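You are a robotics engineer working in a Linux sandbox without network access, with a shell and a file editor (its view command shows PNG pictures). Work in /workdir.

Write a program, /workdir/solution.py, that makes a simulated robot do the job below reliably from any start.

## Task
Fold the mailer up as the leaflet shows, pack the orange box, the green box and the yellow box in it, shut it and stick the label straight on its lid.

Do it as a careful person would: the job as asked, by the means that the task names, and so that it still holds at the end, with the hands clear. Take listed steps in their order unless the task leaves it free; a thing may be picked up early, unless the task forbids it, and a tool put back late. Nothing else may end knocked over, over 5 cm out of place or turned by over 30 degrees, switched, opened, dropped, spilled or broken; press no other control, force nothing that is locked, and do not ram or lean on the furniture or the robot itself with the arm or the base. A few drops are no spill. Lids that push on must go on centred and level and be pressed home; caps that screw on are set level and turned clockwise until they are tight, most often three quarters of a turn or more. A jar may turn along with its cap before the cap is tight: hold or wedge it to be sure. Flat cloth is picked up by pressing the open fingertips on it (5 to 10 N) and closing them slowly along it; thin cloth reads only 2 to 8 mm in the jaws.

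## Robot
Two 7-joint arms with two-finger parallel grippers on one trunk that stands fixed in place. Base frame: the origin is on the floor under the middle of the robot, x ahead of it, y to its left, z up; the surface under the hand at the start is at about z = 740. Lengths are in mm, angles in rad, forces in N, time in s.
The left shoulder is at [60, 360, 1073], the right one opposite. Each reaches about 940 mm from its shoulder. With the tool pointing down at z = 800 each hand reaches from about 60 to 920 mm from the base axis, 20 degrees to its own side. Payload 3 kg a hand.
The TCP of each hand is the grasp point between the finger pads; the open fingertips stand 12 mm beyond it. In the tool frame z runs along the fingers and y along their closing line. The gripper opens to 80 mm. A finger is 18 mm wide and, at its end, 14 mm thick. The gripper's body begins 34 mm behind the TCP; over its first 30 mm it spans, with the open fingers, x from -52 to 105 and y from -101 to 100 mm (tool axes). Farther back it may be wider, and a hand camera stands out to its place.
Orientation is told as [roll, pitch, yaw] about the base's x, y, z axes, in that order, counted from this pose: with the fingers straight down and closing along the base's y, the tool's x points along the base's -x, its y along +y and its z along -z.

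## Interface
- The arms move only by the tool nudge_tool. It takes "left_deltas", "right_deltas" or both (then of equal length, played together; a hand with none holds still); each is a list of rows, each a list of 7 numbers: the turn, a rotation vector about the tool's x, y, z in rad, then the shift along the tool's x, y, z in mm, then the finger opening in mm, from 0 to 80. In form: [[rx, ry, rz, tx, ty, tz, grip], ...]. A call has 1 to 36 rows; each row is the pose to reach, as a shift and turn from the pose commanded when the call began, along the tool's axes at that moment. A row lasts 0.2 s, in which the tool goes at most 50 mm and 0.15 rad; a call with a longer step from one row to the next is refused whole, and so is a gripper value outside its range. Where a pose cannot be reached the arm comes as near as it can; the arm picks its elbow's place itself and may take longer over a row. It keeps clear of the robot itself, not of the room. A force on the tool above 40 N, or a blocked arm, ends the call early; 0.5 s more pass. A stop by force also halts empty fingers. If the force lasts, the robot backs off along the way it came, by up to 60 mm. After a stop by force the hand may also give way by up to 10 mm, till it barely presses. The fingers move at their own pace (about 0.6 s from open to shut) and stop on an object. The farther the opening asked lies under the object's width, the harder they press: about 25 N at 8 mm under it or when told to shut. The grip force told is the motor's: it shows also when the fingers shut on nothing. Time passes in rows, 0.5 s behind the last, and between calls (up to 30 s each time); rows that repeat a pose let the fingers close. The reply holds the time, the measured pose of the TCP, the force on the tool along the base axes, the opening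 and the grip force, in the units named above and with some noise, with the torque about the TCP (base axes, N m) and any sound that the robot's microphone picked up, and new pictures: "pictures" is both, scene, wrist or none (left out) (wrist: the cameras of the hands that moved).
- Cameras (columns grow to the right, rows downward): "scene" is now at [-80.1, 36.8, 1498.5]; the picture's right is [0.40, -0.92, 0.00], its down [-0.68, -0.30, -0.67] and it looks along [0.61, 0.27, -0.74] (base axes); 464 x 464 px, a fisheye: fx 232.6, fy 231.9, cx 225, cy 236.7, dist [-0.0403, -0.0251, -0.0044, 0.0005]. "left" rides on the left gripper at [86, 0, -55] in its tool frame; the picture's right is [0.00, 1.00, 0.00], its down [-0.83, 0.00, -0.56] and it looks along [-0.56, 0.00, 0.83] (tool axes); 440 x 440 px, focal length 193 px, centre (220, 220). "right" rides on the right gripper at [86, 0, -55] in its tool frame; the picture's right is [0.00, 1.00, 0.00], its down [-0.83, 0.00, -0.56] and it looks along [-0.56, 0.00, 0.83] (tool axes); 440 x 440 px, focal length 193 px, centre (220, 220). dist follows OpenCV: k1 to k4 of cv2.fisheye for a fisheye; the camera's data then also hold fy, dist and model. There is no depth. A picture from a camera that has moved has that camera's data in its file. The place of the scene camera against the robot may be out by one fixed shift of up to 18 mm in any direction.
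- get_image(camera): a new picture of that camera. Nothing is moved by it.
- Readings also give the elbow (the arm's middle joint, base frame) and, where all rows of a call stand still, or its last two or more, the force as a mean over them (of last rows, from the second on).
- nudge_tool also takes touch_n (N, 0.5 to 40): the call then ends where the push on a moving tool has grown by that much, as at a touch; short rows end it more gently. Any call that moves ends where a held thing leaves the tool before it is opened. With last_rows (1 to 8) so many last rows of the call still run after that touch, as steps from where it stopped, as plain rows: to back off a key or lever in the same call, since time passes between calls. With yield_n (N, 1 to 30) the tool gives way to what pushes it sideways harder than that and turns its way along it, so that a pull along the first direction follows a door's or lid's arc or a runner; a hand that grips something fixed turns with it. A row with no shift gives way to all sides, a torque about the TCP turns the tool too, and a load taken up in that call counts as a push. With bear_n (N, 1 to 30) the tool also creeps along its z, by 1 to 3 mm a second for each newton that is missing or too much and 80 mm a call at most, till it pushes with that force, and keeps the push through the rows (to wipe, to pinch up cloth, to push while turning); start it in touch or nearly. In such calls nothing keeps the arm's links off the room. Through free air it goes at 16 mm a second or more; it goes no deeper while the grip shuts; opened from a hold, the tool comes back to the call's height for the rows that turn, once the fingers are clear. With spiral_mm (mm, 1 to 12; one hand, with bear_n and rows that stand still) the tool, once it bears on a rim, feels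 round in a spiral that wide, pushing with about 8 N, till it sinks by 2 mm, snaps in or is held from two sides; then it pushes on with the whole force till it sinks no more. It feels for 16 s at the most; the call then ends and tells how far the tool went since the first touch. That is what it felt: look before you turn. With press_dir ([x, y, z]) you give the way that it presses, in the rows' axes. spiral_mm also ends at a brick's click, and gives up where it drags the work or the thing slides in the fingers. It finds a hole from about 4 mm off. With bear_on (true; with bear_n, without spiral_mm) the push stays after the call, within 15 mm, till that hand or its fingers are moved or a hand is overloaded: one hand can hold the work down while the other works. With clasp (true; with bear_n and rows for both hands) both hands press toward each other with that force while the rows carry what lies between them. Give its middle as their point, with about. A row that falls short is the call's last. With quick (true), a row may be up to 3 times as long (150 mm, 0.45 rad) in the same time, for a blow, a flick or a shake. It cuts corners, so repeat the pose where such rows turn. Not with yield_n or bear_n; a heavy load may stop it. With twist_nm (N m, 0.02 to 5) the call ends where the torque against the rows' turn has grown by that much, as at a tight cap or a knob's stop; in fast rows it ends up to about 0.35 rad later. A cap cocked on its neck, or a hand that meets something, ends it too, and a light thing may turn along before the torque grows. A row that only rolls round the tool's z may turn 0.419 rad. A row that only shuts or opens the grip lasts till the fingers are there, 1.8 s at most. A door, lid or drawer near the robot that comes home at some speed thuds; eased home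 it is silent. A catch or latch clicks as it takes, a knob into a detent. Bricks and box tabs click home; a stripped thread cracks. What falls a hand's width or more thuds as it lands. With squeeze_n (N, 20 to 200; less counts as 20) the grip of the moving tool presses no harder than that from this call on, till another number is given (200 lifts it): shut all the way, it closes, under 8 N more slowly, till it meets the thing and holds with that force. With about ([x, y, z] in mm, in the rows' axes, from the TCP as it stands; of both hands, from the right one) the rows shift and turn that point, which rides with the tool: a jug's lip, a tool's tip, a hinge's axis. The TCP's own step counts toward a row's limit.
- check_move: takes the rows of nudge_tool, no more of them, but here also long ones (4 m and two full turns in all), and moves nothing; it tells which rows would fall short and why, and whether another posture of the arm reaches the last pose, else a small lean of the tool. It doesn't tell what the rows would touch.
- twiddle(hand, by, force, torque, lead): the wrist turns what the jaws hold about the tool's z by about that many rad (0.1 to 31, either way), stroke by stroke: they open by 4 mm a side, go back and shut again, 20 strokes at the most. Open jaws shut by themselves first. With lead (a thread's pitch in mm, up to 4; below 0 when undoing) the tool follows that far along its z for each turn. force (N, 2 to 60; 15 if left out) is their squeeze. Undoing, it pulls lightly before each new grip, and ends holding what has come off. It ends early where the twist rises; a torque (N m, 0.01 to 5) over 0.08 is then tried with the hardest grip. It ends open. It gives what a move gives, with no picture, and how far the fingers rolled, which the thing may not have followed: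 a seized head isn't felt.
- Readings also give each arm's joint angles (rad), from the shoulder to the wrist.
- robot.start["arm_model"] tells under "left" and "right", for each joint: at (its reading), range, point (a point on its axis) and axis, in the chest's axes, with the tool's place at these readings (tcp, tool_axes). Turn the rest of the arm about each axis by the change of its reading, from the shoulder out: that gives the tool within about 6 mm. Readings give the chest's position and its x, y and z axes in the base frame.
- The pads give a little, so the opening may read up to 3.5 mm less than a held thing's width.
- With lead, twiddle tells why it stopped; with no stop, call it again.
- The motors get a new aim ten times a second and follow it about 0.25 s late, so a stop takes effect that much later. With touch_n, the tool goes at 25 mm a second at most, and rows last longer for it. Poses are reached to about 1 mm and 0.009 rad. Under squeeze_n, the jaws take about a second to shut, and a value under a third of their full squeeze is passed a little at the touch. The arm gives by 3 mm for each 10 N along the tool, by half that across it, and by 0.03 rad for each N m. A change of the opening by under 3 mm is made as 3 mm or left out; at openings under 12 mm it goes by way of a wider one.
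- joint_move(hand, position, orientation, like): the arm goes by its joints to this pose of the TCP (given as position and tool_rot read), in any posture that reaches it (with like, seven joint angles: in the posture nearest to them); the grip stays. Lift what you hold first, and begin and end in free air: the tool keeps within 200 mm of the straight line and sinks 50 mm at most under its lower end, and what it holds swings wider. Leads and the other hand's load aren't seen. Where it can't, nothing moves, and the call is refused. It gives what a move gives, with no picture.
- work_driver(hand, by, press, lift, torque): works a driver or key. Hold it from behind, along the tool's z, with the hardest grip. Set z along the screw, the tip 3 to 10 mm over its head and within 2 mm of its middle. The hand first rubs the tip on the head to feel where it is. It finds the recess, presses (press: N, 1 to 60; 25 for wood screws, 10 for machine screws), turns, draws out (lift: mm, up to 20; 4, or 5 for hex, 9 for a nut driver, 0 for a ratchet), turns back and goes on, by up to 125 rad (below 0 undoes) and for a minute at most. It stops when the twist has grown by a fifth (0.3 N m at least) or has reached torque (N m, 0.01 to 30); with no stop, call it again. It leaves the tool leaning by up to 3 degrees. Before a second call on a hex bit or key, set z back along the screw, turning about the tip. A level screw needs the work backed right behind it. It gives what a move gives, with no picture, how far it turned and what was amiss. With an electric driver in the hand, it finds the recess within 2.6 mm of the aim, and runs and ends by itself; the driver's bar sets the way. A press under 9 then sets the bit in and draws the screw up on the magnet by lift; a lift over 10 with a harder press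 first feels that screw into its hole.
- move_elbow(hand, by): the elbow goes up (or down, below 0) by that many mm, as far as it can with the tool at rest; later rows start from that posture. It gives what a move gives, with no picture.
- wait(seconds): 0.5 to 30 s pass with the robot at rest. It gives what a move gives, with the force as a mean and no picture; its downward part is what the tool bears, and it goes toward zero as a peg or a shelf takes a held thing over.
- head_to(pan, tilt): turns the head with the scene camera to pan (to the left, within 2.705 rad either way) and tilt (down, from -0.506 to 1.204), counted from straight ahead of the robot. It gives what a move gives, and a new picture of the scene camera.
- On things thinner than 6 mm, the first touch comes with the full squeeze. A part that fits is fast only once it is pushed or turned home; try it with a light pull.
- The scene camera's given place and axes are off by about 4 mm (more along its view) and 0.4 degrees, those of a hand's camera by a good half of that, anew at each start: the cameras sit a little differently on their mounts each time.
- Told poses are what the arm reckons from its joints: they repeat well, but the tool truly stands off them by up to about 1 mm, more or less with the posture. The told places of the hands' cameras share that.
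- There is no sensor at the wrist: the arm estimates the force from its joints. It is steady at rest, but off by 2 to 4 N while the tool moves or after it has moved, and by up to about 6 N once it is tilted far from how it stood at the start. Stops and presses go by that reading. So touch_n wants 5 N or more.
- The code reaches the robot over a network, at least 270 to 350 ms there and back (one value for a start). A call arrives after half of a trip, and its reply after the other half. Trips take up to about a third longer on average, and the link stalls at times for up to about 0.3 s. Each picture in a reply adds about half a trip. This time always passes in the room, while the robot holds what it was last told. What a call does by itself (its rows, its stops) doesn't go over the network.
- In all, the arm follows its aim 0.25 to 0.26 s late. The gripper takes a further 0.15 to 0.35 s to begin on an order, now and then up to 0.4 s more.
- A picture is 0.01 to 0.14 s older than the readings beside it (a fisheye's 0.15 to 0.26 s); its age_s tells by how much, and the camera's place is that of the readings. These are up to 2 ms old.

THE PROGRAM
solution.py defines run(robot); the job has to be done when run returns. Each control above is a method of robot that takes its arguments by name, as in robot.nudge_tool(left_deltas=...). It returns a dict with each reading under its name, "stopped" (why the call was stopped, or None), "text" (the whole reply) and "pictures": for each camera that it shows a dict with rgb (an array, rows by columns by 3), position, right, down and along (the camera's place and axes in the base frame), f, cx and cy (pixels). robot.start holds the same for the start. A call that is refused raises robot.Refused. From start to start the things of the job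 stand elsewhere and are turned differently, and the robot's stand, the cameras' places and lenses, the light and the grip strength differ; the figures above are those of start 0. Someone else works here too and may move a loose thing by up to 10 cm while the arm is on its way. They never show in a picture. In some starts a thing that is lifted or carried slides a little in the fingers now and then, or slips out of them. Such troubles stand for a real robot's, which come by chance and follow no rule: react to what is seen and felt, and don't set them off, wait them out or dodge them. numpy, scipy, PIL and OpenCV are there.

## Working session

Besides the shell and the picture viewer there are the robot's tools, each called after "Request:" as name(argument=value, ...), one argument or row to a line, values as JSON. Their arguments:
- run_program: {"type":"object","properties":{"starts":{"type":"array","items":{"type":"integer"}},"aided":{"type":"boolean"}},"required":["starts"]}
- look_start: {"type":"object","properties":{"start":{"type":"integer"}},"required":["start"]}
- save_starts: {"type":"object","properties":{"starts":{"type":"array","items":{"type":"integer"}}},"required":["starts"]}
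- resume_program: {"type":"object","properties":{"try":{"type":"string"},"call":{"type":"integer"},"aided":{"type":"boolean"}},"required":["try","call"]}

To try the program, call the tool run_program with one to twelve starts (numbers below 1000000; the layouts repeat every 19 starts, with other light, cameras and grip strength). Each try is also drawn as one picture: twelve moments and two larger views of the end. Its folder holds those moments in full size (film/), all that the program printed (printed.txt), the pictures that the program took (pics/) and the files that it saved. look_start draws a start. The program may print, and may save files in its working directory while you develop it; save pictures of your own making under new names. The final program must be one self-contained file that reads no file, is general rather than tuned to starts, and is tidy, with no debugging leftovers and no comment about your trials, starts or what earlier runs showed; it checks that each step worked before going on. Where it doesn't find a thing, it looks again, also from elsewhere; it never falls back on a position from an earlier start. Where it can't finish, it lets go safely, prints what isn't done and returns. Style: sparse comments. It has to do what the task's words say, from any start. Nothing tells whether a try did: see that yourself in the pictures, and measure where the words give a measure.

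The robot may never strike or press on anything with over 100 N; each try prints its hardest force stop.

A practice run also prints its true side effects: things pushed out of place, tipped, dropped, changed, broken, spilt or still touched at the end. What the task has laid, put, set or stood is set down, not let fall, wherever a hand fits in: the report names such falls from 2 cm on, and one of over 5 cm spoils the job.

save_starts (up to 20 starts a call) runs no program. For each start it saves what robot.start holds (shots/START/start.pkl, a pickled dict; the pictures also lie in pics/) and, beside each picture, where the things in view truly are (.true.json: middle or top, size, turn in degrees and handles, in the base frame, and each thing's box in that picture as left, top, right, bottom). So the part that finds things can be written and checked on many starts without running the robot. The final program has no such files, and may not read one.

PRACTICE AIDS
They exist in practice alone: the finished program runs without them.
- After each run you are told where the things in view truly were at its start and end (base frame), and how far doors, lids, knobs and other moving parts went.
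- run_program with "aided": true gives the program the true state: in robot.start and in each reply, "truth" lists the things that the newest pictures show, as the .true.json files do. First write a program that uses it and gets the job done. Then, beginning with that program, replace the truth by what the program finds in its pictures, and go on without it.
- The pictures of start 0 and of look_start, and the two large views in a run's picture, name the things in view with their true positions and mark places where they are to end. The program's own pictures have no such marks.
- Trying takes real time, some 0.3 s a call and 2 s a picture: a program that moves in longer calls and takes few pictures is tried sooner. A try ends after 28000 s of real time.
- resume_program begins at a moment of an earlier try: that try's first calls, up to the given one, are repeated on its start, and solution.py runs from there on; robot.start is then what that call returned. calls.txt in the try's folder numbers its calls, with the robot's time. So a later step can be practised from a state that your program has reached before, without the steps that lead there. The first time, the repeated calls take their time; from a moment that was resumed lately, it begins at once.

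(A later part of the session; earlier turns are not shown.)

```bash
cd /workdir && ls && wc -l src/* && cat src/e_job.py
```

```text
build.py
dev.py
dl.py
exp.py
exp_a.py
exp_b.py
feas.py
feas2.py
kin.py
last.sh
lay.py
lg.sh
lib0.py
lk.py
looks.pkl
lt.sh
lv.sh
mk.sh
mklay.py
mock.py
mock2.py
mont.py
ovl.py
pics
runs
sdf.py
shots
sm.sh
solution.py
src
src_ctx11
st.py
start0
summ.py
summ2.py
sweep.py
t.sh
t1.py
t2.py
t_a.py
t_b.py
t_c.py
t_d.py
t_e.py
t_f.py
t_g.py
t_h.py
t_i.py
t_route.py
tv.py
v
vis.py
x.py
x1.py
x_latch.py
  115 src/a_geom.py
  200 src/b_pics.py
  133 src/c_find.py
  130 src/d_arms.py
  810 src/e_job.py
 1388 total


# ---- The job ----

def flipped(room):
    return [(x0, x1, -y1, -y0, lowest) for x0, x1, y0, y1, lowest in room]


# What a step needs free round the mailer: rectangles (x0, x1, y0, y1) and how low it reaches in them.
FLAPS = [(-63, 63, -249, 249, 0), (-135, 135, -152, 152, 0)]
BLANK = FLAPS + [(135, 250, -151, 151, 0), (250, 322, -85, 85, 0)]
HOLDING = [(-12, 12, 245, 312, 14), (-100, 105, 175, 245, 30)]
CLASPING = [(187, 228, 150, 185, 0), (105, 310, 125, 238, 30)]
LIFTING = [(95, 300, -212, -100, 14), (172, 222, -295, -100, 3), (50, 310, -345, -90, 30), (170, 235, -390, -345, 30)]
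SWEEPING = [(-160, 140, 125, 210, 6), (-140, 72, 210, 292, 6), (-220, 155, 160, 315, 30), (-140, 80, 315, 342, 30)]
ROLLING = [(-22, 22, 245, 280, 0), (-100, 105, 225, 298, 30), (-15, 15, 298, 380, 30)]
PINNING = [(-65, 65, 0, 102, 0), (-145, 65, 100, 225, 30), (-75, -10, 225, 298, 30)]
ROOM = {'front': BLANK,
        'wing': BLANK + CLASPING + flipped(CLASPING),
        'back': BLANK + HOLDING + LIFTING,
        'right ears': FLAPS + HOLDING + flipped(SWEEPING),
        'left ears': FLAPS + flipped(HOLDING) + SWEEPING,
        'left wall': FLAPS[:1] + flipped(HOLDING) + ROLLING,
        'right wall': [(-63, 63, -249, 225, 0)] + flipped(ROLLING),
        'pack': [(-100, 160, -170, 105, 0)],
        'lid': PINNING + flipped(PINNING)}
SKIM = 1.0
PEELING = patch(-195, -35, -112, 20, -70)
# Each box: its place in the mailer, the hand's sideways tilt there, and the grip's distance from its middle and slant.
SLOTS = {'orange': ((-17, -41, 39.5), 16, 25, 10), 'green': ((-14, 43, 37), -16, 18, 10), 'yellow': ((-12, 1, 43.5), 0, 16, 22)}


def clearance(room, pose, obstacles, offsets=np.zeros((1, 3))):
    """The least gap between rectangles round a pose and the obstacles as high as they, for each shift of the pose."""
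    points = local(obstacles - offsets[:, None], dict(pose, z=TABLE))
    least = np.full(len(offsets), 1000.0)
    for x0, x1, y0, y1, lowest in room:
        dx = np.maximum(x0 - points[..., 0], points[..., 0] - x1)
        dy = np.maximum(y0 - points[..., 1], points[..., 1] - y1)
        gaps = np.where((dx > 0) & (dy > 0), np.hypot(dx, dy), np.maximum(dx, dy))
        least = np.minimum(least, np.where(points[..., 2] > lowest - 3, gaps, 1000).min(1))
    return least


def distance(a, b):
    """How far two poses lie apart, a degree counting as 2 mm; half turns do not count."""
    return np.hypot(a['x'] - b['x'], a['y'] - b['y']) + 2 * abs((a['yaw'] - b['yaw'] + 90) % 180 - 90)


def slide(start, goal):
    """Poses at small steps from one to another."""
    count = int(max(np.hypot(goal['x'] - start['x'], goal['y'] - start['y']) / 8, abs(goal['yaw'] - start['yaw']) / 2)) + 1
    return [{key: start[key] + (goal[key] - start[key]) * (i + 1) / count for key in goal} for i in range(count)]


def at_rim(side, x, crease, length, angle, bite):
    """The fingertip at the rim of a flap that has risen by an angle about a crease at that y."""
    axes = hand(90 * side, 90 * side, np.interp(angle, [8, 50], [0, 20]))
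    radius = length - bite
    y, z = crease + radius * cos(angle) + 1.5 * sin(angle), 1.5 + radius * sin(angle) - 1.5 * cos(angle)
    return at(axes, (x, side * y, z), 0, (-9, 0, 12))


def on_wall(side, x, outer, fold, radius):
    """A point on the outside of an inner wall, for an angle of the outer wall and of the fold between them."""
    inner = outer + fold
    y = 98.5 + 73 * cos(outer) + 6.8 * cos(outer + fold / 4) + radius * cos(inner) + 1.5 * sin(inner)
    z = 1.5 + 73 * sin(outer) + 6.8 * sin(outer + fold / 4) + radius * sin(inner) - 1.5 * cos(inner)
    return np.array([x, side * y, z])


def behind_lid(angle, out=0):
    """The right fingertips on the lid's outside, just beyond the back wall, which has risen by an angle."""
    stations = [18, 30, 45, 60, 105, 125, 150]
    lean = np.interp(angle, stations, [-80, -78, -75, -72, -70, -62, -58])
    tilt = np.interp(angle, stations, [60, 65, 70, 72, 72, 62, 55])
    radius = np.interp(angle, stations, [118, 108, 100, 95, 95, 88, 85])
    axes, normal = hand(lean + 180, lean, tilt), np.array([sin(angle), 0, -cos(angle)])
    point = np.array([61.5 + radius * cos(angle), -76 - out, 1.5 + radius * sin(angle)]) + 1.5 * normal
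    return against(axes, point, 0, normal, 3)


def at_box(name, up, grip):
    """The jaws across one end of a box, in its frame."""
    _, _, back, slant = SLOTS[name]
    return at(hand(180, 180, slant), (-back, 0, 7 + up), grip)


def knee(lid):
    """The crease of the tuck flap for an angle of the lid."""
    return np.array([62.2 - 119.5 * sin(lid), 0, 74.5 + 119.5 * cos(lid)])


def nip(point, grip=0, tilt=45, lift=0):
    """One corner of the pads at a point, the hand reaching along x; lift shifts it toward the upper jaw."""
    across = np.array([cos(tilt), 0, sin(tilt)])
    return at(turn(across, 40) @ hand(90, 180, tilt), point + lift * across, grip, (-9, 0, 12))


class Job:
    def __init__(self, robot):
        self.robot, self.arms = robot, Arms(robot)
        self.cameras = {name: Camera(name, picture) for name, picture in robot.start['pictures'].items()}
        self.mailer = dict(dict.fromkeys(list(PANELS)[1:], 0.0), x=500.0, y=0.0, z=TABLE, yaw=0.0)
        self.table = self.board = self.label = None
        self.views = []
        self.boxes = {}

    # -- Moving --

    def both(self, paths, frame=None, **options):
        paths = {side: [placed(waypoint, frame or self.mailer) for waypoint in path] for side, path in paths.items()}
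        return self.arms.move(paths, **options)

    def go(self, side, *path, **options):
        return self.both({side: path}, **options)

    def fly(self, paths, **options):
        """A move that ends in free air."""
        reply = self.both(paths, **options)
        self.arms.settle(paths)
        return reply

    def here(self, side, frame=None):
        point, axes, grip = self.arms.aim[side]
        frame = frame or self.mailer
        return local(point, frame), turn(UP, -frame['yaw']) @ axes, grip

    def lifted(self, side, height, frame=None):
        waypoint = self.here(side, frame)
        return shifted(waypoint, max(0, height - waypoint[0][2]) * UP)

    def aside(self, side):
        return [tcp(hand(90 * side, 90 * side, 12), (20, 370 * side, 280), 80)]

    def press(self, side, axes, point, grip, depth, start):
        """Comes down on a point from a waypoint above it and pushes with about 2.5 N for each mm of depth."""
        self.fly({side: [start, against(axes, point + 25 * UP, grip), against(axes, point + 4 * UP, grip)]})
        self.go(side, against(axes, point - 0.7 * depth * UP, grip), step=1.6)
        more = np.clip((26 - self.arms.reply[HANDS[side] + '_ft_force'][2]) / 3, 0, 0.3 * depth)
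        self.go(side, against(axes, point - (0.7 * depth + more) * UP, grip), step=1.6)

    def hold_flap(self, side):
        axes = hand(90 * side, 90 * side, 20)
        self.press(side, axes, np.array([0, 190 * side, 3]), 80, 10, tcp(axes, (0, 230 * side, 150), 80))

    def hold_wall(self):
        axes = hand(180, 90, 40)
        self.press(1, axes, np.array([-10, 110.5, 67]), 0, 10, against(axes, (-10, 180, 150)))

    def pin(self, side):
        """Holds the mailer down with a hand that lies low, out of the lid's way."""
        axes = hand(-90 * side, 90 * side, 75)
        self.press(side, axes, np.array([-43, 95.5 * side, 76.5]), 0, 9, against(axes, (-43, 170 * side, 150)))

    def let_go(self, side):
        """Takes a holding hand up and outward."""
        waypoint = self.here(side)
        self.fly({side: [shifted(waypoint, (0, 3 * side, 70)), shifted(waypoint, (0, 80 * side, 130))]})

    def skim(self, waypoints):
        """Lowers fingertips till they all but touch the table."""
        self.fly({side: [shifted(waypoint, 12 * UP), shifted(waypoint, 4 * UP)] for side, waypoint in waypoints.items()})
        self.both({side: [waypoint] for side, waypoint in waypoints.items()}, step=1)
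        if any(self.arms.pose(side)[0][2] - self.arms.aim[side][0][2] > 1.7 for side in waypoints):
            raise Trouble('a finger came down on something')

    def withdraw(self):
        """Lets go of whatever the hands touch and draws them out along their fingers."""
        for side in HANDS:
            self.arms.settle()
            point, axes, grip = self.here(side)
            if self.arms.width(side) > grip + 1.5:
                grip = min(80, self.arms.width(side) + 14)
            out = point - 90 * axes[:, 2] + 8 * UP
            if point[2] < 255:
                try:
                    self.go(side, *[(point, axes, grip)] * 3, (out, axes, grip), step=10)
                except Trouble:
                    continue

    # -- Looking --

    def seen(self, reply):
        return [View(self.cameras[name], picture, reply.get(name + '_width')) for name, picture in reply['pictures'].items()]

    def peek(self, paths, pictures='wrist', **options):
        return self.seen(self.fly({side: [*path, path[-1]] for side, path in paths.items()}, pictures=pictures, **options))

    def overview(self, camera=90, tilt=12, x=20, y=204, z=264):
        frame = dict(self.mailer, yaw=0.0)
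        paths = {side: [self.lifted(side, 200, frame), tcp(hand(camera * side, 90 * side, tilt), (x, y * side, z), 80)]
                 for side in HANDS}
        self.views = self.peek(paths, 'both', frame=frame)
        for side in HANDS:
            if abs(self.arms.joints(side)[2]) > 0.8:
                self.fly({side: self.aside(side)})
                self.arms.unwind(side)
        return self.views

    def look(self, expected=()):
        """Finds the mailer again, and the angles of the creases that were to move."""
        guess, moved = {**self.mailer, **dict(expected)}, list(expected)
        for viewpoint in ({}, dict(x=-50, y=250, z=330), dict(x=70, y=250, z=330)):
            views = self.overview(**viewpoint)
            found = find_mailer(views, guess, moved) or find_mailer(views, guess, moved, (250, 350))
            if found:
                self.mailer = found
                return
            moved = list(PANELS)[1:]
        raise Trouble('the mailer cannot be made out')

    def survey(self):
        """Finds everything; the flat blank, seen from three sides, also shows how the cameras sit."""
        self.robot.head_to(pan=0.0, tilt=0.9)
        self.look()
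        views = self.views + self.overview(180, 0, 30, 180, 230) + self.overview(-125, 0, 60, 200, 240)
        self.mailer = fit(views, 'warm', mailer_bodies, self.mailer, dict(x=20, y=20, yaw=5), (6, 4, 3, 2, 2, 1.5), True)
        for viewpoint in (dict(x=-40, y=330, z=330), dict(x=120, y=330, z=330), None):
            self.table = self.table or find_table(views, self.mailer)
            if self.table:
                self.board = self.board or find_board(views, self.table)
                self.label = self.label or find_feeder(views, self.table)
            if self.board and self.label:
                self.boxes = {name: None for name in BOXES}
                return
            if viewpoint:
                views = views + self.overview(180, 0, **viewpoint)
        raise Trouble('the table edge, the board or the label cannot be found')

    # -- Room to work --

    def obstacles(self):
        things = [place(ring(65, 140, 8), self.board), place(ring(60, 59, 0) + (26, 0, 0), self.label),
                  place(ring(57, 38), self.label)]
        if self.boxes:
            things.append(place(ring(42, 108, 24), self.board))
        things += [place(ring(55, 55, 16), box) for box in self.boxes.values() if box and box['z'] < TABLE + 4]
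        return np.vstack(things)

    def gaps(self, room, pose, offsets=np.zeros((1, 3))):
        """How much room a step has at a pose; being too near the robot or the table's edge counts as a lack of it."""
        obstacles = np.vstack([self.obstacles(), place(PEELING, self.label)]) if room == 'lid' else self.obstacles()
        centres = offsets + (pose['x'], pose['y'], 0)
        gaps = np.minimum(clearance(ROOM[room], pose, obstacles, offsets), local(centres, self.table)[:, 0] - 60)
        return gaps if room == 'front' else np.minimum(gaps, (centres[:, 0] - 385) / 4)

    def route(self, goal):
        """The poses on the freest of three ways to a goal, and the least gap along it."""
        start, obstacles = self.mailer, self.obstacles()
        bodies = [local(body, start).T for body in mailer_bodies(start)]
        outline = [(x.min(), x.max(), y.min(), y.max(), z.min()) for x, y, z in bodies]
        best = None, -np.inf
        for via in (goal, dict(goal, y=start['y']), dict(goal, x=start['x'])):
            poses = slide(start, via) + slide(via, goal)
            gap = min(clearance(outline, pose, obstacles)[0] for pose in poses[1::2])
            if min(gap, 10) > best[1] + 1:
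                best = poses, min(gap, 10)
        return best

    def best_place(self, rooms, depths):
        """A pose square to the table that is free for the first of the rooms, and for as many more as can be."""
        offsets = block(depths, np.arange(-240, 251, 5), [0]) @ turn(UP, self.table['yaw']).T
        gaps = np.array([self.gaps(room, self.table, offsets) for room in rooms])
        centres = offsets + (self.table['x'], self.table['y'], 0)
        worth = 20 * np.minimum(gaps[0], 14) + 10 * np.cumprod(gaps >= 10, 0).sum(0) + 0.2 * np.minimum(gaps[0], 30)
        worth -= 0.02 * abs(centres[:, 1]) + 0.02 * abs(centres[:, 0] - 490)
        worth -= 0.02 * abs(centres[:, 1] - self.mailer['y'])
        for _ in range(8):
            best = worth.argmax()
            goal = dict(self.table, x=centres[best, 0], y=centres[best, 1])
            if self.route(goal)[1] > -5:
                return goal, gaps[0, best]
            worth[np.linalg.norm(centres - centres[best], axis=1) < 50] = -np.inf
        raise Trouble('the mailer is hemmed in')

    def make_room(self, rooms):
        """Drags the mailer by its front wall if the next step would come too near the other things."""
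        for _ in range(3):
            goal, gap = self.best_place(rooms, np.arange(75, 256, 10))
            if self.gaps(rooms[0], self.mailer)[0] > min(8, gap - 3) and abs(self.mailer['yaw'] - goal['yaw']) < 8:
                return
            self.drag(goal)
            self.look()

    def drag(self, goal):
        # Near the body the arm on the mailer's own side cannot bend enough.
< truncated lines 351-597 >
...> 0:
            # While the back wall leans in, the corner of its ear keeps the wall's top up.
            self.go(-1, behind_lid(80), behind_lid(91), step=5)
        for tilt in (12, 14, 10, 12, 16, 8, 14):
            self.go(side, *[palm(82, tilt, 14)] * 2, swing=0.05)
            heard = self.go(side, *[palm(67, tilt, 14)] * 2, step=1.6)['text']
            heard += self.go(side, palm(82, tilt, 14), step=3)['text']
            if 'click' in heard:
                break
        else:
            raise Trouble('the tabs did not click')
        self.fly({side: [palm(82, 0, 14)] + [palm(82, 0, 36)] * 3 + [palm(140, 0, 36)]}, step=20, swing=0.05)
        if side > 0:
            self.fly({-1: [behind_lid(91, 130)]})

    # -- Packing --

    def choose_grip(self, name):
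        """The box's frame turned so that the hand comes from the end with most room, and the opening to use."""
        box, (_, _, back, _), width = self.boxes[name], SLOTS[name], BOXES[name][1]
        others = [place(ring(*np.divide(BOXES[other], 2), 16, 4), pose) for other, pose in self.boxes.items() if pose and other != name]
        obstacles = np.vstack([*others, surface(mailer_bodies(self.mailer)), place(ring(80, 60), self.label)])
        choices = []
        for yaw in ((box['yaw'] + 40) % 180 - 40 + flip for flip in (0, -180, 180)):
            for spare in (16, 8):
                half = (width + spare) / 2
                room = [(-back - 14, -back + 10, -half - 17, half + 17, 5), (-back - 60, -back + 35, -104, 104, 45),
                        (-back - 135, -back, -18, 18, 30)]
                gap = clearance(room, dict(box, yaw=yaw), obstacles)[0]
                if -110 < yaw < 155:
                    choices.append((min(gap, 4) + spare / 10 - abs(yaw - 50) / 200, dict(box, yaw=yaw), 2 * half))
        worth, frame, opening = max(choices, key=lambda choice: choice[0])
        if worth < -3:
            raise Trouble(f'there is no room to take the {name} box')
        return frame, opening

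    def box_view(self, waypoint, frame):
        view, = self.peek({-1: [waypoint]}, frame=frame, step=30)
        view.clear *= 1 - cv2.dilate(view.cover(mailer_bodies(self.mailer)), np.ones((7, 7)))
        return view

    def find_boxes(self, name):
        """Looks for the boxes that are left, on the board and then round the mailer, until the named one is seen."""
        board = dict(self.board, yaw=(self.board['yaw'] + 40) % 180 - 40)
        spots = [(board, 0, 0), (board, 0, 90), (board, 0, -90), (board, -70, 0)]
        for frame, x, y in spots + [(self.mailer, x, y) for x, y in ((0, -230), (120, -260), (-70, -200))]:
            view = self.box_view(tcp(hand(), (x - 10, y, 220), 80), frame)
            below = dict(frame, **dict(zip('xy', place((x, y, 0), frame))))
            self.boxes = {other: find_box(view, other, below, self.board, (170, 245)) for other in self.boxes}
            if self.boxes[name]:
                return
        raise Trouble(f'the {name} box cannot be found')

    def pick(self, name):
        """Takes a box, looking at it until it has stayed put; returns the frame that it was taken in."""
        self.go(1, *self.aside(1))
        self.find_boxes(name)
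        for height in (80, 40, 40, 40, 40, 40):
            frame, opening = self.choose_grip(name)
            self.boxes[name] = find_box(self.box_view(at_box(name, height, opening), frame), name, frame, self.board)
            if not self.boxes[name]:
                raise Trouble(f'the {name} box is not where it was')
            if height < 80 and distance(frame, self.boxes[name]) < 6:
                break
        frame, opening = self.choose_grip(name)
        self.go(-1, at_box(name, 20, opening), at_box(name, 0, opening), *[at_box(name, 0, 0)] * 4, frame=frame, step=5)
        if abs(self.arms.width(-1) - BOXES[name][1] + 2) > 5:
            raise Trouble(f'the {name} box is not in the jaws')
        self.boxes[name] = None
        return frame

    def pack(self, name):
        (x, y, z), tilt, _, _ = SLOTS[name]
        axes, opening = hand(180, 90, tilt), BOXES[name][1] + 7

        def way(grip):
            return [tcp(hand(), (-25, -170, 125), grip), tcp(axes, (x, 0.7 * y, 120), grip), tcp(axes, (x, 0.8 * y, z + 25), grip)]

        frame = self.pick(name)
        try:
            self.go(-1, at_box(name, 100, 0), frame=frame, step=25, carrying=True)
            self.go(-1, *way(0), step=30, carrying=True)
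            self.go(-1, tcp(axes, (x, y, z)), step=4, carrying=True)
        except Trouble:
            if self.arms.width(-1) > 20:
                self.go(-1, self.lifted(-1, 125))
                self.go(-1, *[at_box(name, up, 0) for up in (100, 15, 10, 6, 2)], frame=frame, step=30)
            raise
        self.fly({-1: [tcp(axes, (x, y, z), opening)] * 4 + way(opening)[::-1]}, step=30)

    # -- Shutting --

    def fold_tuck(self):
        """Pinches the tuck flap from the side and rolls it forward."""
        def jaws(angle, y=-72, grip=0):
            point = knee(0) + 52 * np.array([-sin(angle), 0, cos(angle)]) + (0, y, 0)
            return tcp(turn((0, 1, 0), -angle) @ hand(90, -90, 90), point, grip)

        self.pin(1)
        self.fly({-1: [jaws(0, -230, 70), jaws(0, -130, 70)]})
        self.go(-1, jaws(0, -72, 70), *[jaws(0)] * 4, step=20)
        self.go(-1, *map(jaws, [*range(5, 101, 5), 100, 100, 100, *range(95, 59, -5)]))
        self.fly({-1: [jaws(58, -72, 30)] * 3 + [jaws(58, -220, 30)]}, step=25)
        self.let_go(1)

    def fold_wing(self, side):
        """Brings a wing round with one finger and squeezes it against the lid."""
        def jaws(x, y, grip=60):
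            return at(hand(-90 * side, 90 * side, 80), (x + grip / 2, side * y, 145), grip)

        def round_to(angle):
            radius = np.interp(angle, [0, 90, 150], [48, 46, 42])
            x = 66 - radius * sin(angle) + 1.5 * cos(angle) + np.interp(angle, [80, 100], [14, 0])
            return jaws(x, 87.5 + radius * cos(angle) + 1.5 * sin(angle), 60 if angle < 115 else 68 - x)

        self.pin(-side)
        self.fly({side: [jaws(106, 220), jaws(106, 135)]}, step=30)
        self.go(side, *map(round_to, range(0, 111, 10)))
        self.go(side, *map(round_to, range(115, 156, 5)), step=4)
        self.arms.wait(4)
        self.fly({side: [*map(round_to, range(145, 114, -10)), jaws(24, 85), jaws(24, 130), jaws(24, 220)]}, step=15)
        self.let_go(-side)

    def shut_lid(self):
        """Straddles the crease of the tuck flap, carries the lid down with the flap bent in, and presses it home."""
        def jaws(x, z, grip):
            return at(hand(90), (x + grip / 2, 0, z), grip)

        def hug(lid, tuck, radius):
            angle = lid + tuck
            x, _, z = knee(lid) + [1.5 * cos(angle) - radius * sin(angle), 0, 1.5 * sin(angle) + radius * cos(angle)]
            rear = 62.2 + (1.5 - (z - 74.5) * sin(lid)) / cos(lid)
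            return jaws(x, z, min(80, rear - x))

        def on_lid(lid, radius):
            return jaws(-17.8 - radius * sin(lid) + 1.5 * cos(lid), 74.5 + radius * cos(lid) + 1.5 * sin(lid), 80)

        self.go(1, tcp(hand(90), (20, 230, 300), 60))
        self.pin(-1)
        self.fly({1: [jaws(25, 290, 60), jaws(25, 255, 60)]})
        self.go(1, jaws(25, 232, 60), jaws(27, 215, 60), jaws(27, 195, 60), jaws(22, 180, 60), hug(0, 112, 48), step=5)
        self.go(1, *[hug(lid, 112, np.interp(lid, [20, 40, 61], [48, 44, 36])) for lid in range(3, 58, 3)])
        self.go(1, *[hug(lid, np.interp(lid, [62, 70], [112, 106]), np.interp(lid, [58, 70], [37, 27])) for lid in range(58, 71, 2)])
        self.go(1, on_lid(68, 50), on_lid(66, 72), on_lid(67, 95), on_lid(80, 97), step=4)
        self.go(1, on_lid(88, 100), on_lid(92, 100), on_lid(92, 100), step=2)
        self.fly({1: [on_lid(70, 100), jaws(-100, 200, 80)]}, step=15)
        self.let_go(-1)

    # -- The label --

    def peel_label(self):
        self.go(-1, *self.aside(-1))
        for x, z in ((45, 110), (45, 70), (30, 90), (60, 90), (45, 70)):
            views = self.peek({1: [tcp(hand(), (x, 0, z), 80)]}, frame=self.label)
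            before, found = self.label, find_label(views, self.label)
            self.label = found or find_feeder(views + self.overview(), self.table) or before
            if found and z < 100 and distance(before, found) < 3:
                break
        else:
            raise Trouble('the label cannot be made out')
        end, inward = np.array([-41.0, 0, 0]), np.array([sin(45), 0, -cos(45)])
        self.fly({1: [nip(end - 60 * inward + 80 * UP, 40), nip(end - 40 * inward, 40)]}, frame=self.label)
        self.go(1, nip(end, 40), *[nip(end + up * UP, grip) for grip, up in ((30, 0), (20, 0), (10, 1), (0, 3), (0, 4), (0, 4), (0, 4))],
                frame=self.label, step=8)
        self.go(1, nip(end + (39, 0, 104)), frame=self.label, step=5, carrying=True)

    def stick_label(self):
        """Sets the hanging label's far edge on the lid, lays it down, and pins it while the jaws let go."""
        def corner(x, z, grip=0, tilt=45):
            return nip(np.array([x - 1, 0, z]), grip, tilt, grip / 2)

        def arc(angle):
            return corner(58.7 - 98 * cos(angle), 75 + 98 * sin(angle), 0, np.interp(angle, [10, 53], [52, 45]))

        presser = hand(-40, -40, 40)
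        self.fly({1: [corner(0, 180)]}, step=12, carrying=True)
        self.go(1, corner(0, 170), corner(0, 154), step=3, carrying=True)
        self.go(1, *map(arc, range(51, 14, -3)))
        self.go(1, corner(-36.5, 92, 0, 52), step=2)
        self.go(-1, tcp(hand(-60, -60, 40), (60, -230, 200)))
        self.press(-1, presser, np.array([35, -10, 76.5]), 0, 2.5, against(presser, (100, -100, 150)))
        self.go(1, *[corner(-36.5, 92, grip, 52) for grip in (4, 8, 12, 12, 12)])
        self.go(1, corner(-45, 92, 12, 52), corner(-75, 86, 12, 52), step=2)
        self.fly({1: [corner(-110, 110, 12, 52), corner(-110, 200, 12, 52), *self.aside(1)]}, step=25)
        self.fly({-1: [against(presser, (35, -10, 95)), at(hand(), (35, 0, 95))]}, step=20)
        # The lid's free end gives way by a few mm.
        for x, y, _ in block((42, 14, -14, -42), (-20, 20), [0]):
            self.go(-1, *[at(hand(), (x, y, z + 0.045 * x)) for z in (82, 77, 74.5, 72.5, 70.5, 70.5, 82)])

    def check_label(self):
        self.look()
        middle = dict(self.mailer, z=TABLE + 76.5)
        label = find_label([view for view in self.views if view.camera.name != 'scene'], middle)
        if not label or distance(label, middle) > 20:
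            raise Trouble('the label is not seen straight on the lid')

    # -- The order of work --

    def attempt(self, step, rooms, angles=(), done=None):
        """Does a step and looks at what came of it, up to four times.

        angles gives, for each crease that moves, the angle it should come to rest at and by how much it may miss.
        """
        angles = dict(angles)
        for _ in range(4):
            trouble = None
            try:
                if rooms:
                    self.make_room(rooms)
                step()
            except Trouble as error:
                trouble = error
                self.withdraw()
            self.look({crease: float(angle) for crease, (angle, _) in angles.items()})
            folded = all(abs(self.mailer[crease] - angle) <= slack for crease, (angle, slack) in angles.items())
            if done() if done else folded and not trouble:
                return
        raise trouble or Trouble('it does not look as it should')

    def squared(self):
        depth = local((self.mailer['x'], self.mailer['y'], 0), self.table)[0]
        return 88 < depth < 110 and abs(self.mailer['yaw'] - self.table['yaw']) < 3

    def steps(self):
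        rooms = list(ROOM)

        def step(action, room, angles=(), done=None):
            return lambda: self.attempt(action, rooms[rooms.index(room):] if room else [], angles, done)

        def ears(wall, angle):
            return {(wall + ' ear', side): (angle, 90) for side in HANDS}

        def inward(side):
            return {('front ear', side): (85, 25), ('back ear', side): (85, 25), 'front': (80, 20), 'back': (64, 25)}

        def double(side):
            return {('outer', side): (90, 6), ('top', side): (80, 40), ('inner', side): (100, 40),
                    ('front ear', side): (90, 25), ('back ear', side): (90, 25), 'front': (89, 8), 'back': (89, 8)}

        def pack(name):
            self.attempt(lambda: self.pack(name), rooms[rooms.index('pack'):], (), lambda: packed(self.views, name, self.mailer))
            del self.boxes[name]

        return [
            ('find the things', self.survey),
            ('lay the blank square', step(lambda: self.square_up(rooms), None, (), self.squared)),
            ('raise the front wall', step(self.raise_front, None, {'front': (86, 8), **ears('front', -26)})),
            ('raise a wing', step(self.raise_wing, 'wing', {('wing', -1): (30, 13), ('wing', 1): (0, 15)})),
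            ('raise the back wall', step(self.raise_back, 'back', {'back': (82, 7), 'lid': (0, 20), ('wing', -1): (33, 30),
                                                                  **ears('back', -4)})),
            ('fold in the right ears', step(lambda: self.fold_ears(-1), 'right ears', inward(-1))),
            ('fold in the left ears', step(lambda: self.fold_ears(1), 'left ears', inward(1))),
            ('stand the walls upright', step(self.stand_walls, 'left ears', {'front': (90, 6), 'back': (88, 5), ('wing', 1): (0, 20)})),
            ('fold and lock the left wall', step(lambda: self.fold_wall(1), 'left wall', double(1))),
            ('flatten the right wing', step(self.flatten_wing, 'right wall', {('wing', -1): (-4, 14)})),
            ('fold and lock the right wall', step(lambda: self.fold_wall(-1), 'right wall', double(-1))),
            *[(f'pack the {name} box', lambda name=name: pack(name)) for name in BOXES],
            ('fold the tuck flap', step(self.fold_tuck, 'lid', {'tuck': (51, 14), 'lid': (0, 15)})),
            ('fold the right wing', step(lambda: self.fold_wing(-1), 'lid', {('wing', -1): (90, 7), 'lid': (0, 15)})),
            ('fold the left wing', step(lambda: self.fold_wing(1), 'lid', {('wing', 1): (90, 7), 'lid': (0, 15)})),
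            ('shut the lid', step(self.shut_lid, 'lid', {'lid': (90, 4), 'back': (90, 5), 'tuck': (89, 20)})),
            ('peel the label', self.peel_label),
            ('stick the label on', self.stick_label),
            ('check the label', self.check_label)]


def run(robot):
    job = Job(robot)
    steps = job.steps()
    for i, (_, step) in enumerate(steps):
        try:
            step()
        except Trouble as trouble:
            job.withdraw()
            print(f'Stopped: {trouble}. Not done: ' + ', '.join(name for name, _ in steps[i:]) + '.')
            return
    print('The mailer is folded, packed, shut and labelled.')
```

```bash
cd /workdir && cat src/a_geom.py src/d_arms.py
```

```text
"""Fold a mailer, pack three boxes in it, shut it and stick the label on its lid.

Lengths are in mm and angles in degrees. The mailer's own frame has its origin on the
table under the middle of the floor panel, x toward the lid and y to the left.
A side is 1 for left and -1 for right.
"""
import cv2
import numpy as np
from scipy.spatial.transform import Rotation

TABLE = 740.0
UP = np.array([0.0, 0.0, 1.0])
HANDS = {1: 'left', -1: 'right'}
DOWN = np.diag([-1.0, 1.0, -1.0])


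class Trouble(Exception):
    """A step did not go as it should."""


def sin(angle):
    return np.sin(np.radians(angle))


def cos(angle):
    return np.cos(np.radians(angle))


def heading(angle):
    return np.array([cos(angle), sin(angle), 0.0])


def turn(axis, angle):
    x, y, z = axis
    cross = np.array([[0, -z, y], [z, 0, -x], [-y, x, 0]])
    return np.eye(3) + sin(angle) * cross + (1 - cos(angle)) * cross @ cross


def place(points, pose):
    """Points of a thing's own frame in the base frame."""
    return np.asarray(points, float) @ turn(UP, pose['yaw']).T + [pose['x'], pose['y'], pose['z']]


def local(points, pose):
    return (np.asarray(points, float) - [pose['x'], pose['y'], pose['z']]) @ turn(UP, pose['yaw'])


def block(xs, ys, zs):
    return np.array([(x, y, z) for x in xs for y in ys for z in zs], float)


def patch(x0, x1, y0, y1, z=0.0, gap=10):
    """A level rectangle as evenly spread points."""
    xs, ys = (np.linspace(a, b, int((b - a) / gap) + 2) for a, b in ((x0, x1), (y0, y1)))
    return block(xs, ys, [z])


def ring(half_x, half_y, z=0.0, gap=10):
    points = patch(-half_x, half_x, -half_y, half_y, z, gap)
    return points[np.isclose(abs(points[:, :2]), [half_x, half_y]).any(1)]


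# ---- The mailer ----

def mirrored(half):
    return half + [(x, -y) for x, y in half[::-1]]


def die_cut():
    """Each panel of the flat blank: its parent, a point and the axis of its crease, and its outline."""
    ear = [(63.5, 95), (132.3, 95), (130.3, 126), (117, 151.7), (66, 151.7), (63.5, 148)]
    wing = [(137, 87.5), (142, 105), (154, 123), (170, 138), (187, 150), (225, 150), (247, 87.5)]
    panels = {
        'floor': (None, None, None, mirrored([(-61.5, 98.5), (61.5, 98.5)])),
        'front': ('floor', (-61.5, 0), (0, 1), mirrored([(-134.5, 95), (-61.5, 95)])),
        'back': ('floor', (61.5, 0), (0, -1), mirrored([(61.5, 95), (134.5, 95)])),
        'lid': ('back', (134.5, 0), (0, -1), mirrored([(134.5, 87.5), (254, 87.5)])),
        'tuck': ('lid', (254, 0), (0, -1), mirrored([(254, 81.5), (302, 81.5), (315, 76), (320, 64)]))}
    for side in HANDS:
        for name, parent, outline in (
                ('front ear', 'front', [(-x, y) for x, y in ear]),
                ('back ear', 'back', ear),
                ('wing', 'lid', wing),
                ('outer', 'floor', [(-62.3, 98.5), (62.3, 98.5), (62.3, 171.4), (-62.3, 171.4)]),
                ('top', ('outer', side), [(-58.5, 171.4), (58.5, 171.4), (58.5, 178.2), (-58.5, 178.2)]),
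                ('inner', ('top', side), [(-58.3, 178.2), (58.3, 178.2), (55, 248), (-55, 248)])):
            outline = [(x, side * y) for x, y in outline]
            panels[name, side] = (parent, (0, outline[0][1]), (side, 0), outline)
    return panels


PANELS = die_cut()
SLABS = {name: np.array([(x, y, z) for z in (0, 3) for x, y in panel[3]]) for name, panel in PANELS.items()}


def mailer_bodies(state):
    """The corners of each panel, for a state that holds the pose and the angle of each crease."""
    frames = {'floor': (turn(UP, state['yaw']), place((0, 0, 0), state))}
    for name, (parent, point, axis, _) in PANELS.items():
        if parent:
            axes, origin = frames[parent]
            hinge, fold = np.array([*point, 1.5]), turn((*axis, 0), state[name])
            frames[name] = axes @ fold, origin + axes @ (hinge - fold @ hinge)
    return [SLABS[name] @ axes.T + origin for name, (axes, origin) in frames.items()]


def surface(bodies, gap=12):
    """Points spread over slabs."""
    points = []
    for body in bodies:
        face = body[len(body) // 2:]
        for a, b in zip(face, np.roll(face, 1, 0)):
            for rim in np.linspace(a, b, int(np.linalg.norm(a - b) / gap) + 1, endpoint=False):
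                points += [rim, (rim + face.mean(0)) / 2]
    return np.array(points)


# ---- The arms ----
# A waypoint is the TCP's place, the tool's axes and the opening of the jaws.

def hand(camera=180, lean=0, tilt=0):
    """Tool axes: fingers down and the camera toward one heading, then the wrist tilted toward another."""
    return turn(heading(lean + 90), tilt) @ turn(UP, camera - 180) @ DOWN


def at(axes, point, grip=0, spot=(0, 0, 12)):
    """The waypoint that puts a spot of the tool, by default between the fingertips, on a point."""
    return np.array(point, float) - axes @ spot, axes, grip


def tcp(axes, point, grip=0):
    return at(axes, point, grip, (0, 0, 0))


def fingertips(grip):
    return block((-9, 9), (-grip / 2 - 14, -grip / 2, grip / 2, grip / 2 + 14), [12])


def against(axes, point, grip=0, normal=UP, blend=0.2):
    """The waypoint at which the foremost corners of the fingertips touch a surface at a point."""
    corners = fingertips(grip) @ axes.T
    depth = -corners @ normal
    middle = np.average(corners, 0, np.exp((depth - depth.max()) / blend))
    return np.array(point, float) - middle + normal * (depth.max() + middle @ normal), axes, grip


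def placed(waypoint, pose):
    point, axes, grip = waypoint
    return place(point, pose), turn(UP, pose['yaw']) @ axes, grip


def shifted(waypoint, by):
    return waypoint[0] + by, *waypoint[1:]


def lean_and_spin(axes):
    """Tool axes as three numbers that blend without winding the wrist the long way round."""
    axis = np.cross(-UP, axes[:, 2])
    size = np.linalg.norm(axis)
    lean = axis * np.arctan2(size, -axes[2, 2]) / max(size, 1e-12)
    spun = Rotation.from_rotvec(-lean).as_matrix() @ axes @ DOWN
    return np.array([lean[0], lean[1], np.arctan2(spun[1, 0], spun[0, 0])])


def blend(start, end, share):
    a, b, spin = lean_and_spin(start[1]) * (1 - share) + lean_and_spin(end[1]) * share
    axes = Rotation.from_rotvec([a, b, 0]).as_matrix() @ turn(UP, np.degrees(spin)) @ DOWN
    return start[0] + (end[0] - start[0]) * share, axes, end[2]


class Arms:
    """Moves the hands through waypoints of the base frame and keeps track of what they are told."""

    def __init__(self, robot):
        self.robot, self.reply = robot, robot.start
        self.aim = {side: (*self.pose(side), min(self.width(side), 80.0)) for side in HANDS}

    def pose(self, side):
        point, angles = (self.reply[HANDS[side] + key] for key in ('_position', '_tool_rot'))
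        return np.array(point, float), Rotation.from_euler('xyz', angles).as_matrix() @ DOWN

    def width(self, side):
        return self.reply[HANDS[side] + '_width']

    def joints(self, side):
        return [float(angle) for angle in self.reply[HANDS[side] + '_joint angles']]

    def settle(self, sides=HANDS):
        """Takes the measured poses as the commanded ones, which they are in free air and after a stop."""
        for side in sides:
            self.aim[side] = (*self.pose(side), self.aim[side][2])

    def rows(self, paths, step, swing):
        rows, last = [], {side: self.aim[side] for side in paths}
        for i in range(max(map(len, paths.values()))):
            goal = {side: path[min(i, len(path) - 1)] for side, path in paths.items()}
            count = 1 + int(max(max(np.linalg.norm(goal[side][0] - last[side][0]) / step,
                                    np.linalg.norm(lean_and_spin(goal[side][1]) - lean_and_spin(last[side][1])) / swing)
                                for side in paths) - 0.001)
            rows += [{side: blend(last[side], goal[side], (j + 1) / count) for side in paths} for j in range(count)]
            last = goal
        return rows

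    def move(self, paths, step=45, swing=0.13, carrying=False, pictures=None):
        """Follows a path with one hand or both, by at most step mm and swing rad in a row."""
        rows = self.rows(paths, step, swing)
        while rows:
            batch, rows = rows[:36], rows[36:]
            options = {'pictures': pictures} if pictures and not rows else {}
            for side in paths:
                origin, axes, _ = self.aim[side]
                options[HANDS[side] + '_deltas'] = [
                    [*Rotation.from_matrix(axes.T @ row[side][1]).as_rotvec().tolist(),
                     *((row[side][0] - origin) @ axes).tolist(), float(row[side][2])] for row in batch]
            try:
                self.reply = self.robot.nudge_tool(**options)
            except self.robot.Refused as refusal:
                raise Trouble(str(refusal))
            self.aim.update(batch[-1])
            wanted = dict(self.aim)
            stop = self.reply['stopped'] or 'out of reach' in self.reply['text'] and 'a pose is out of reach'
            if stop:
                self.settle()
                if carrying or 'left the tool' not in stop:
                    raise Trouble(stop)
                idle = {side: [wanted[side]] for side in HANDS if side not in paths}
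                if idle:
                    self.move(idle, step=2)
                gaps = [sum(np.linalg.norm(row[side][0] - self.aim[side][0]) for side in paths) for row in batch]
                rows = batch[np.argmin(gaps):] + rows
        return self.reply

    def unwind(self, side):
        """Brings an elbow that has swung aside back up; the hand needs plenty of room."""
        name, joints = HANDS[side], self.joints(side)
        like = [joints[0] + joints[2], 0, 0, joints[3], 0, joints[5], joints[6]]
        try:
            self.reply = self.robot.joint_move(hand=name, position=self.reply[name + '_position'],
                                               orientation=self.reply[name + '_tool_rot'], like=like)
        except self.robot.Refused:
            return
        self.settle([side])

    def wait(self, seconds):
        self.reply = self.robot.wait(seconds=seconds)
```

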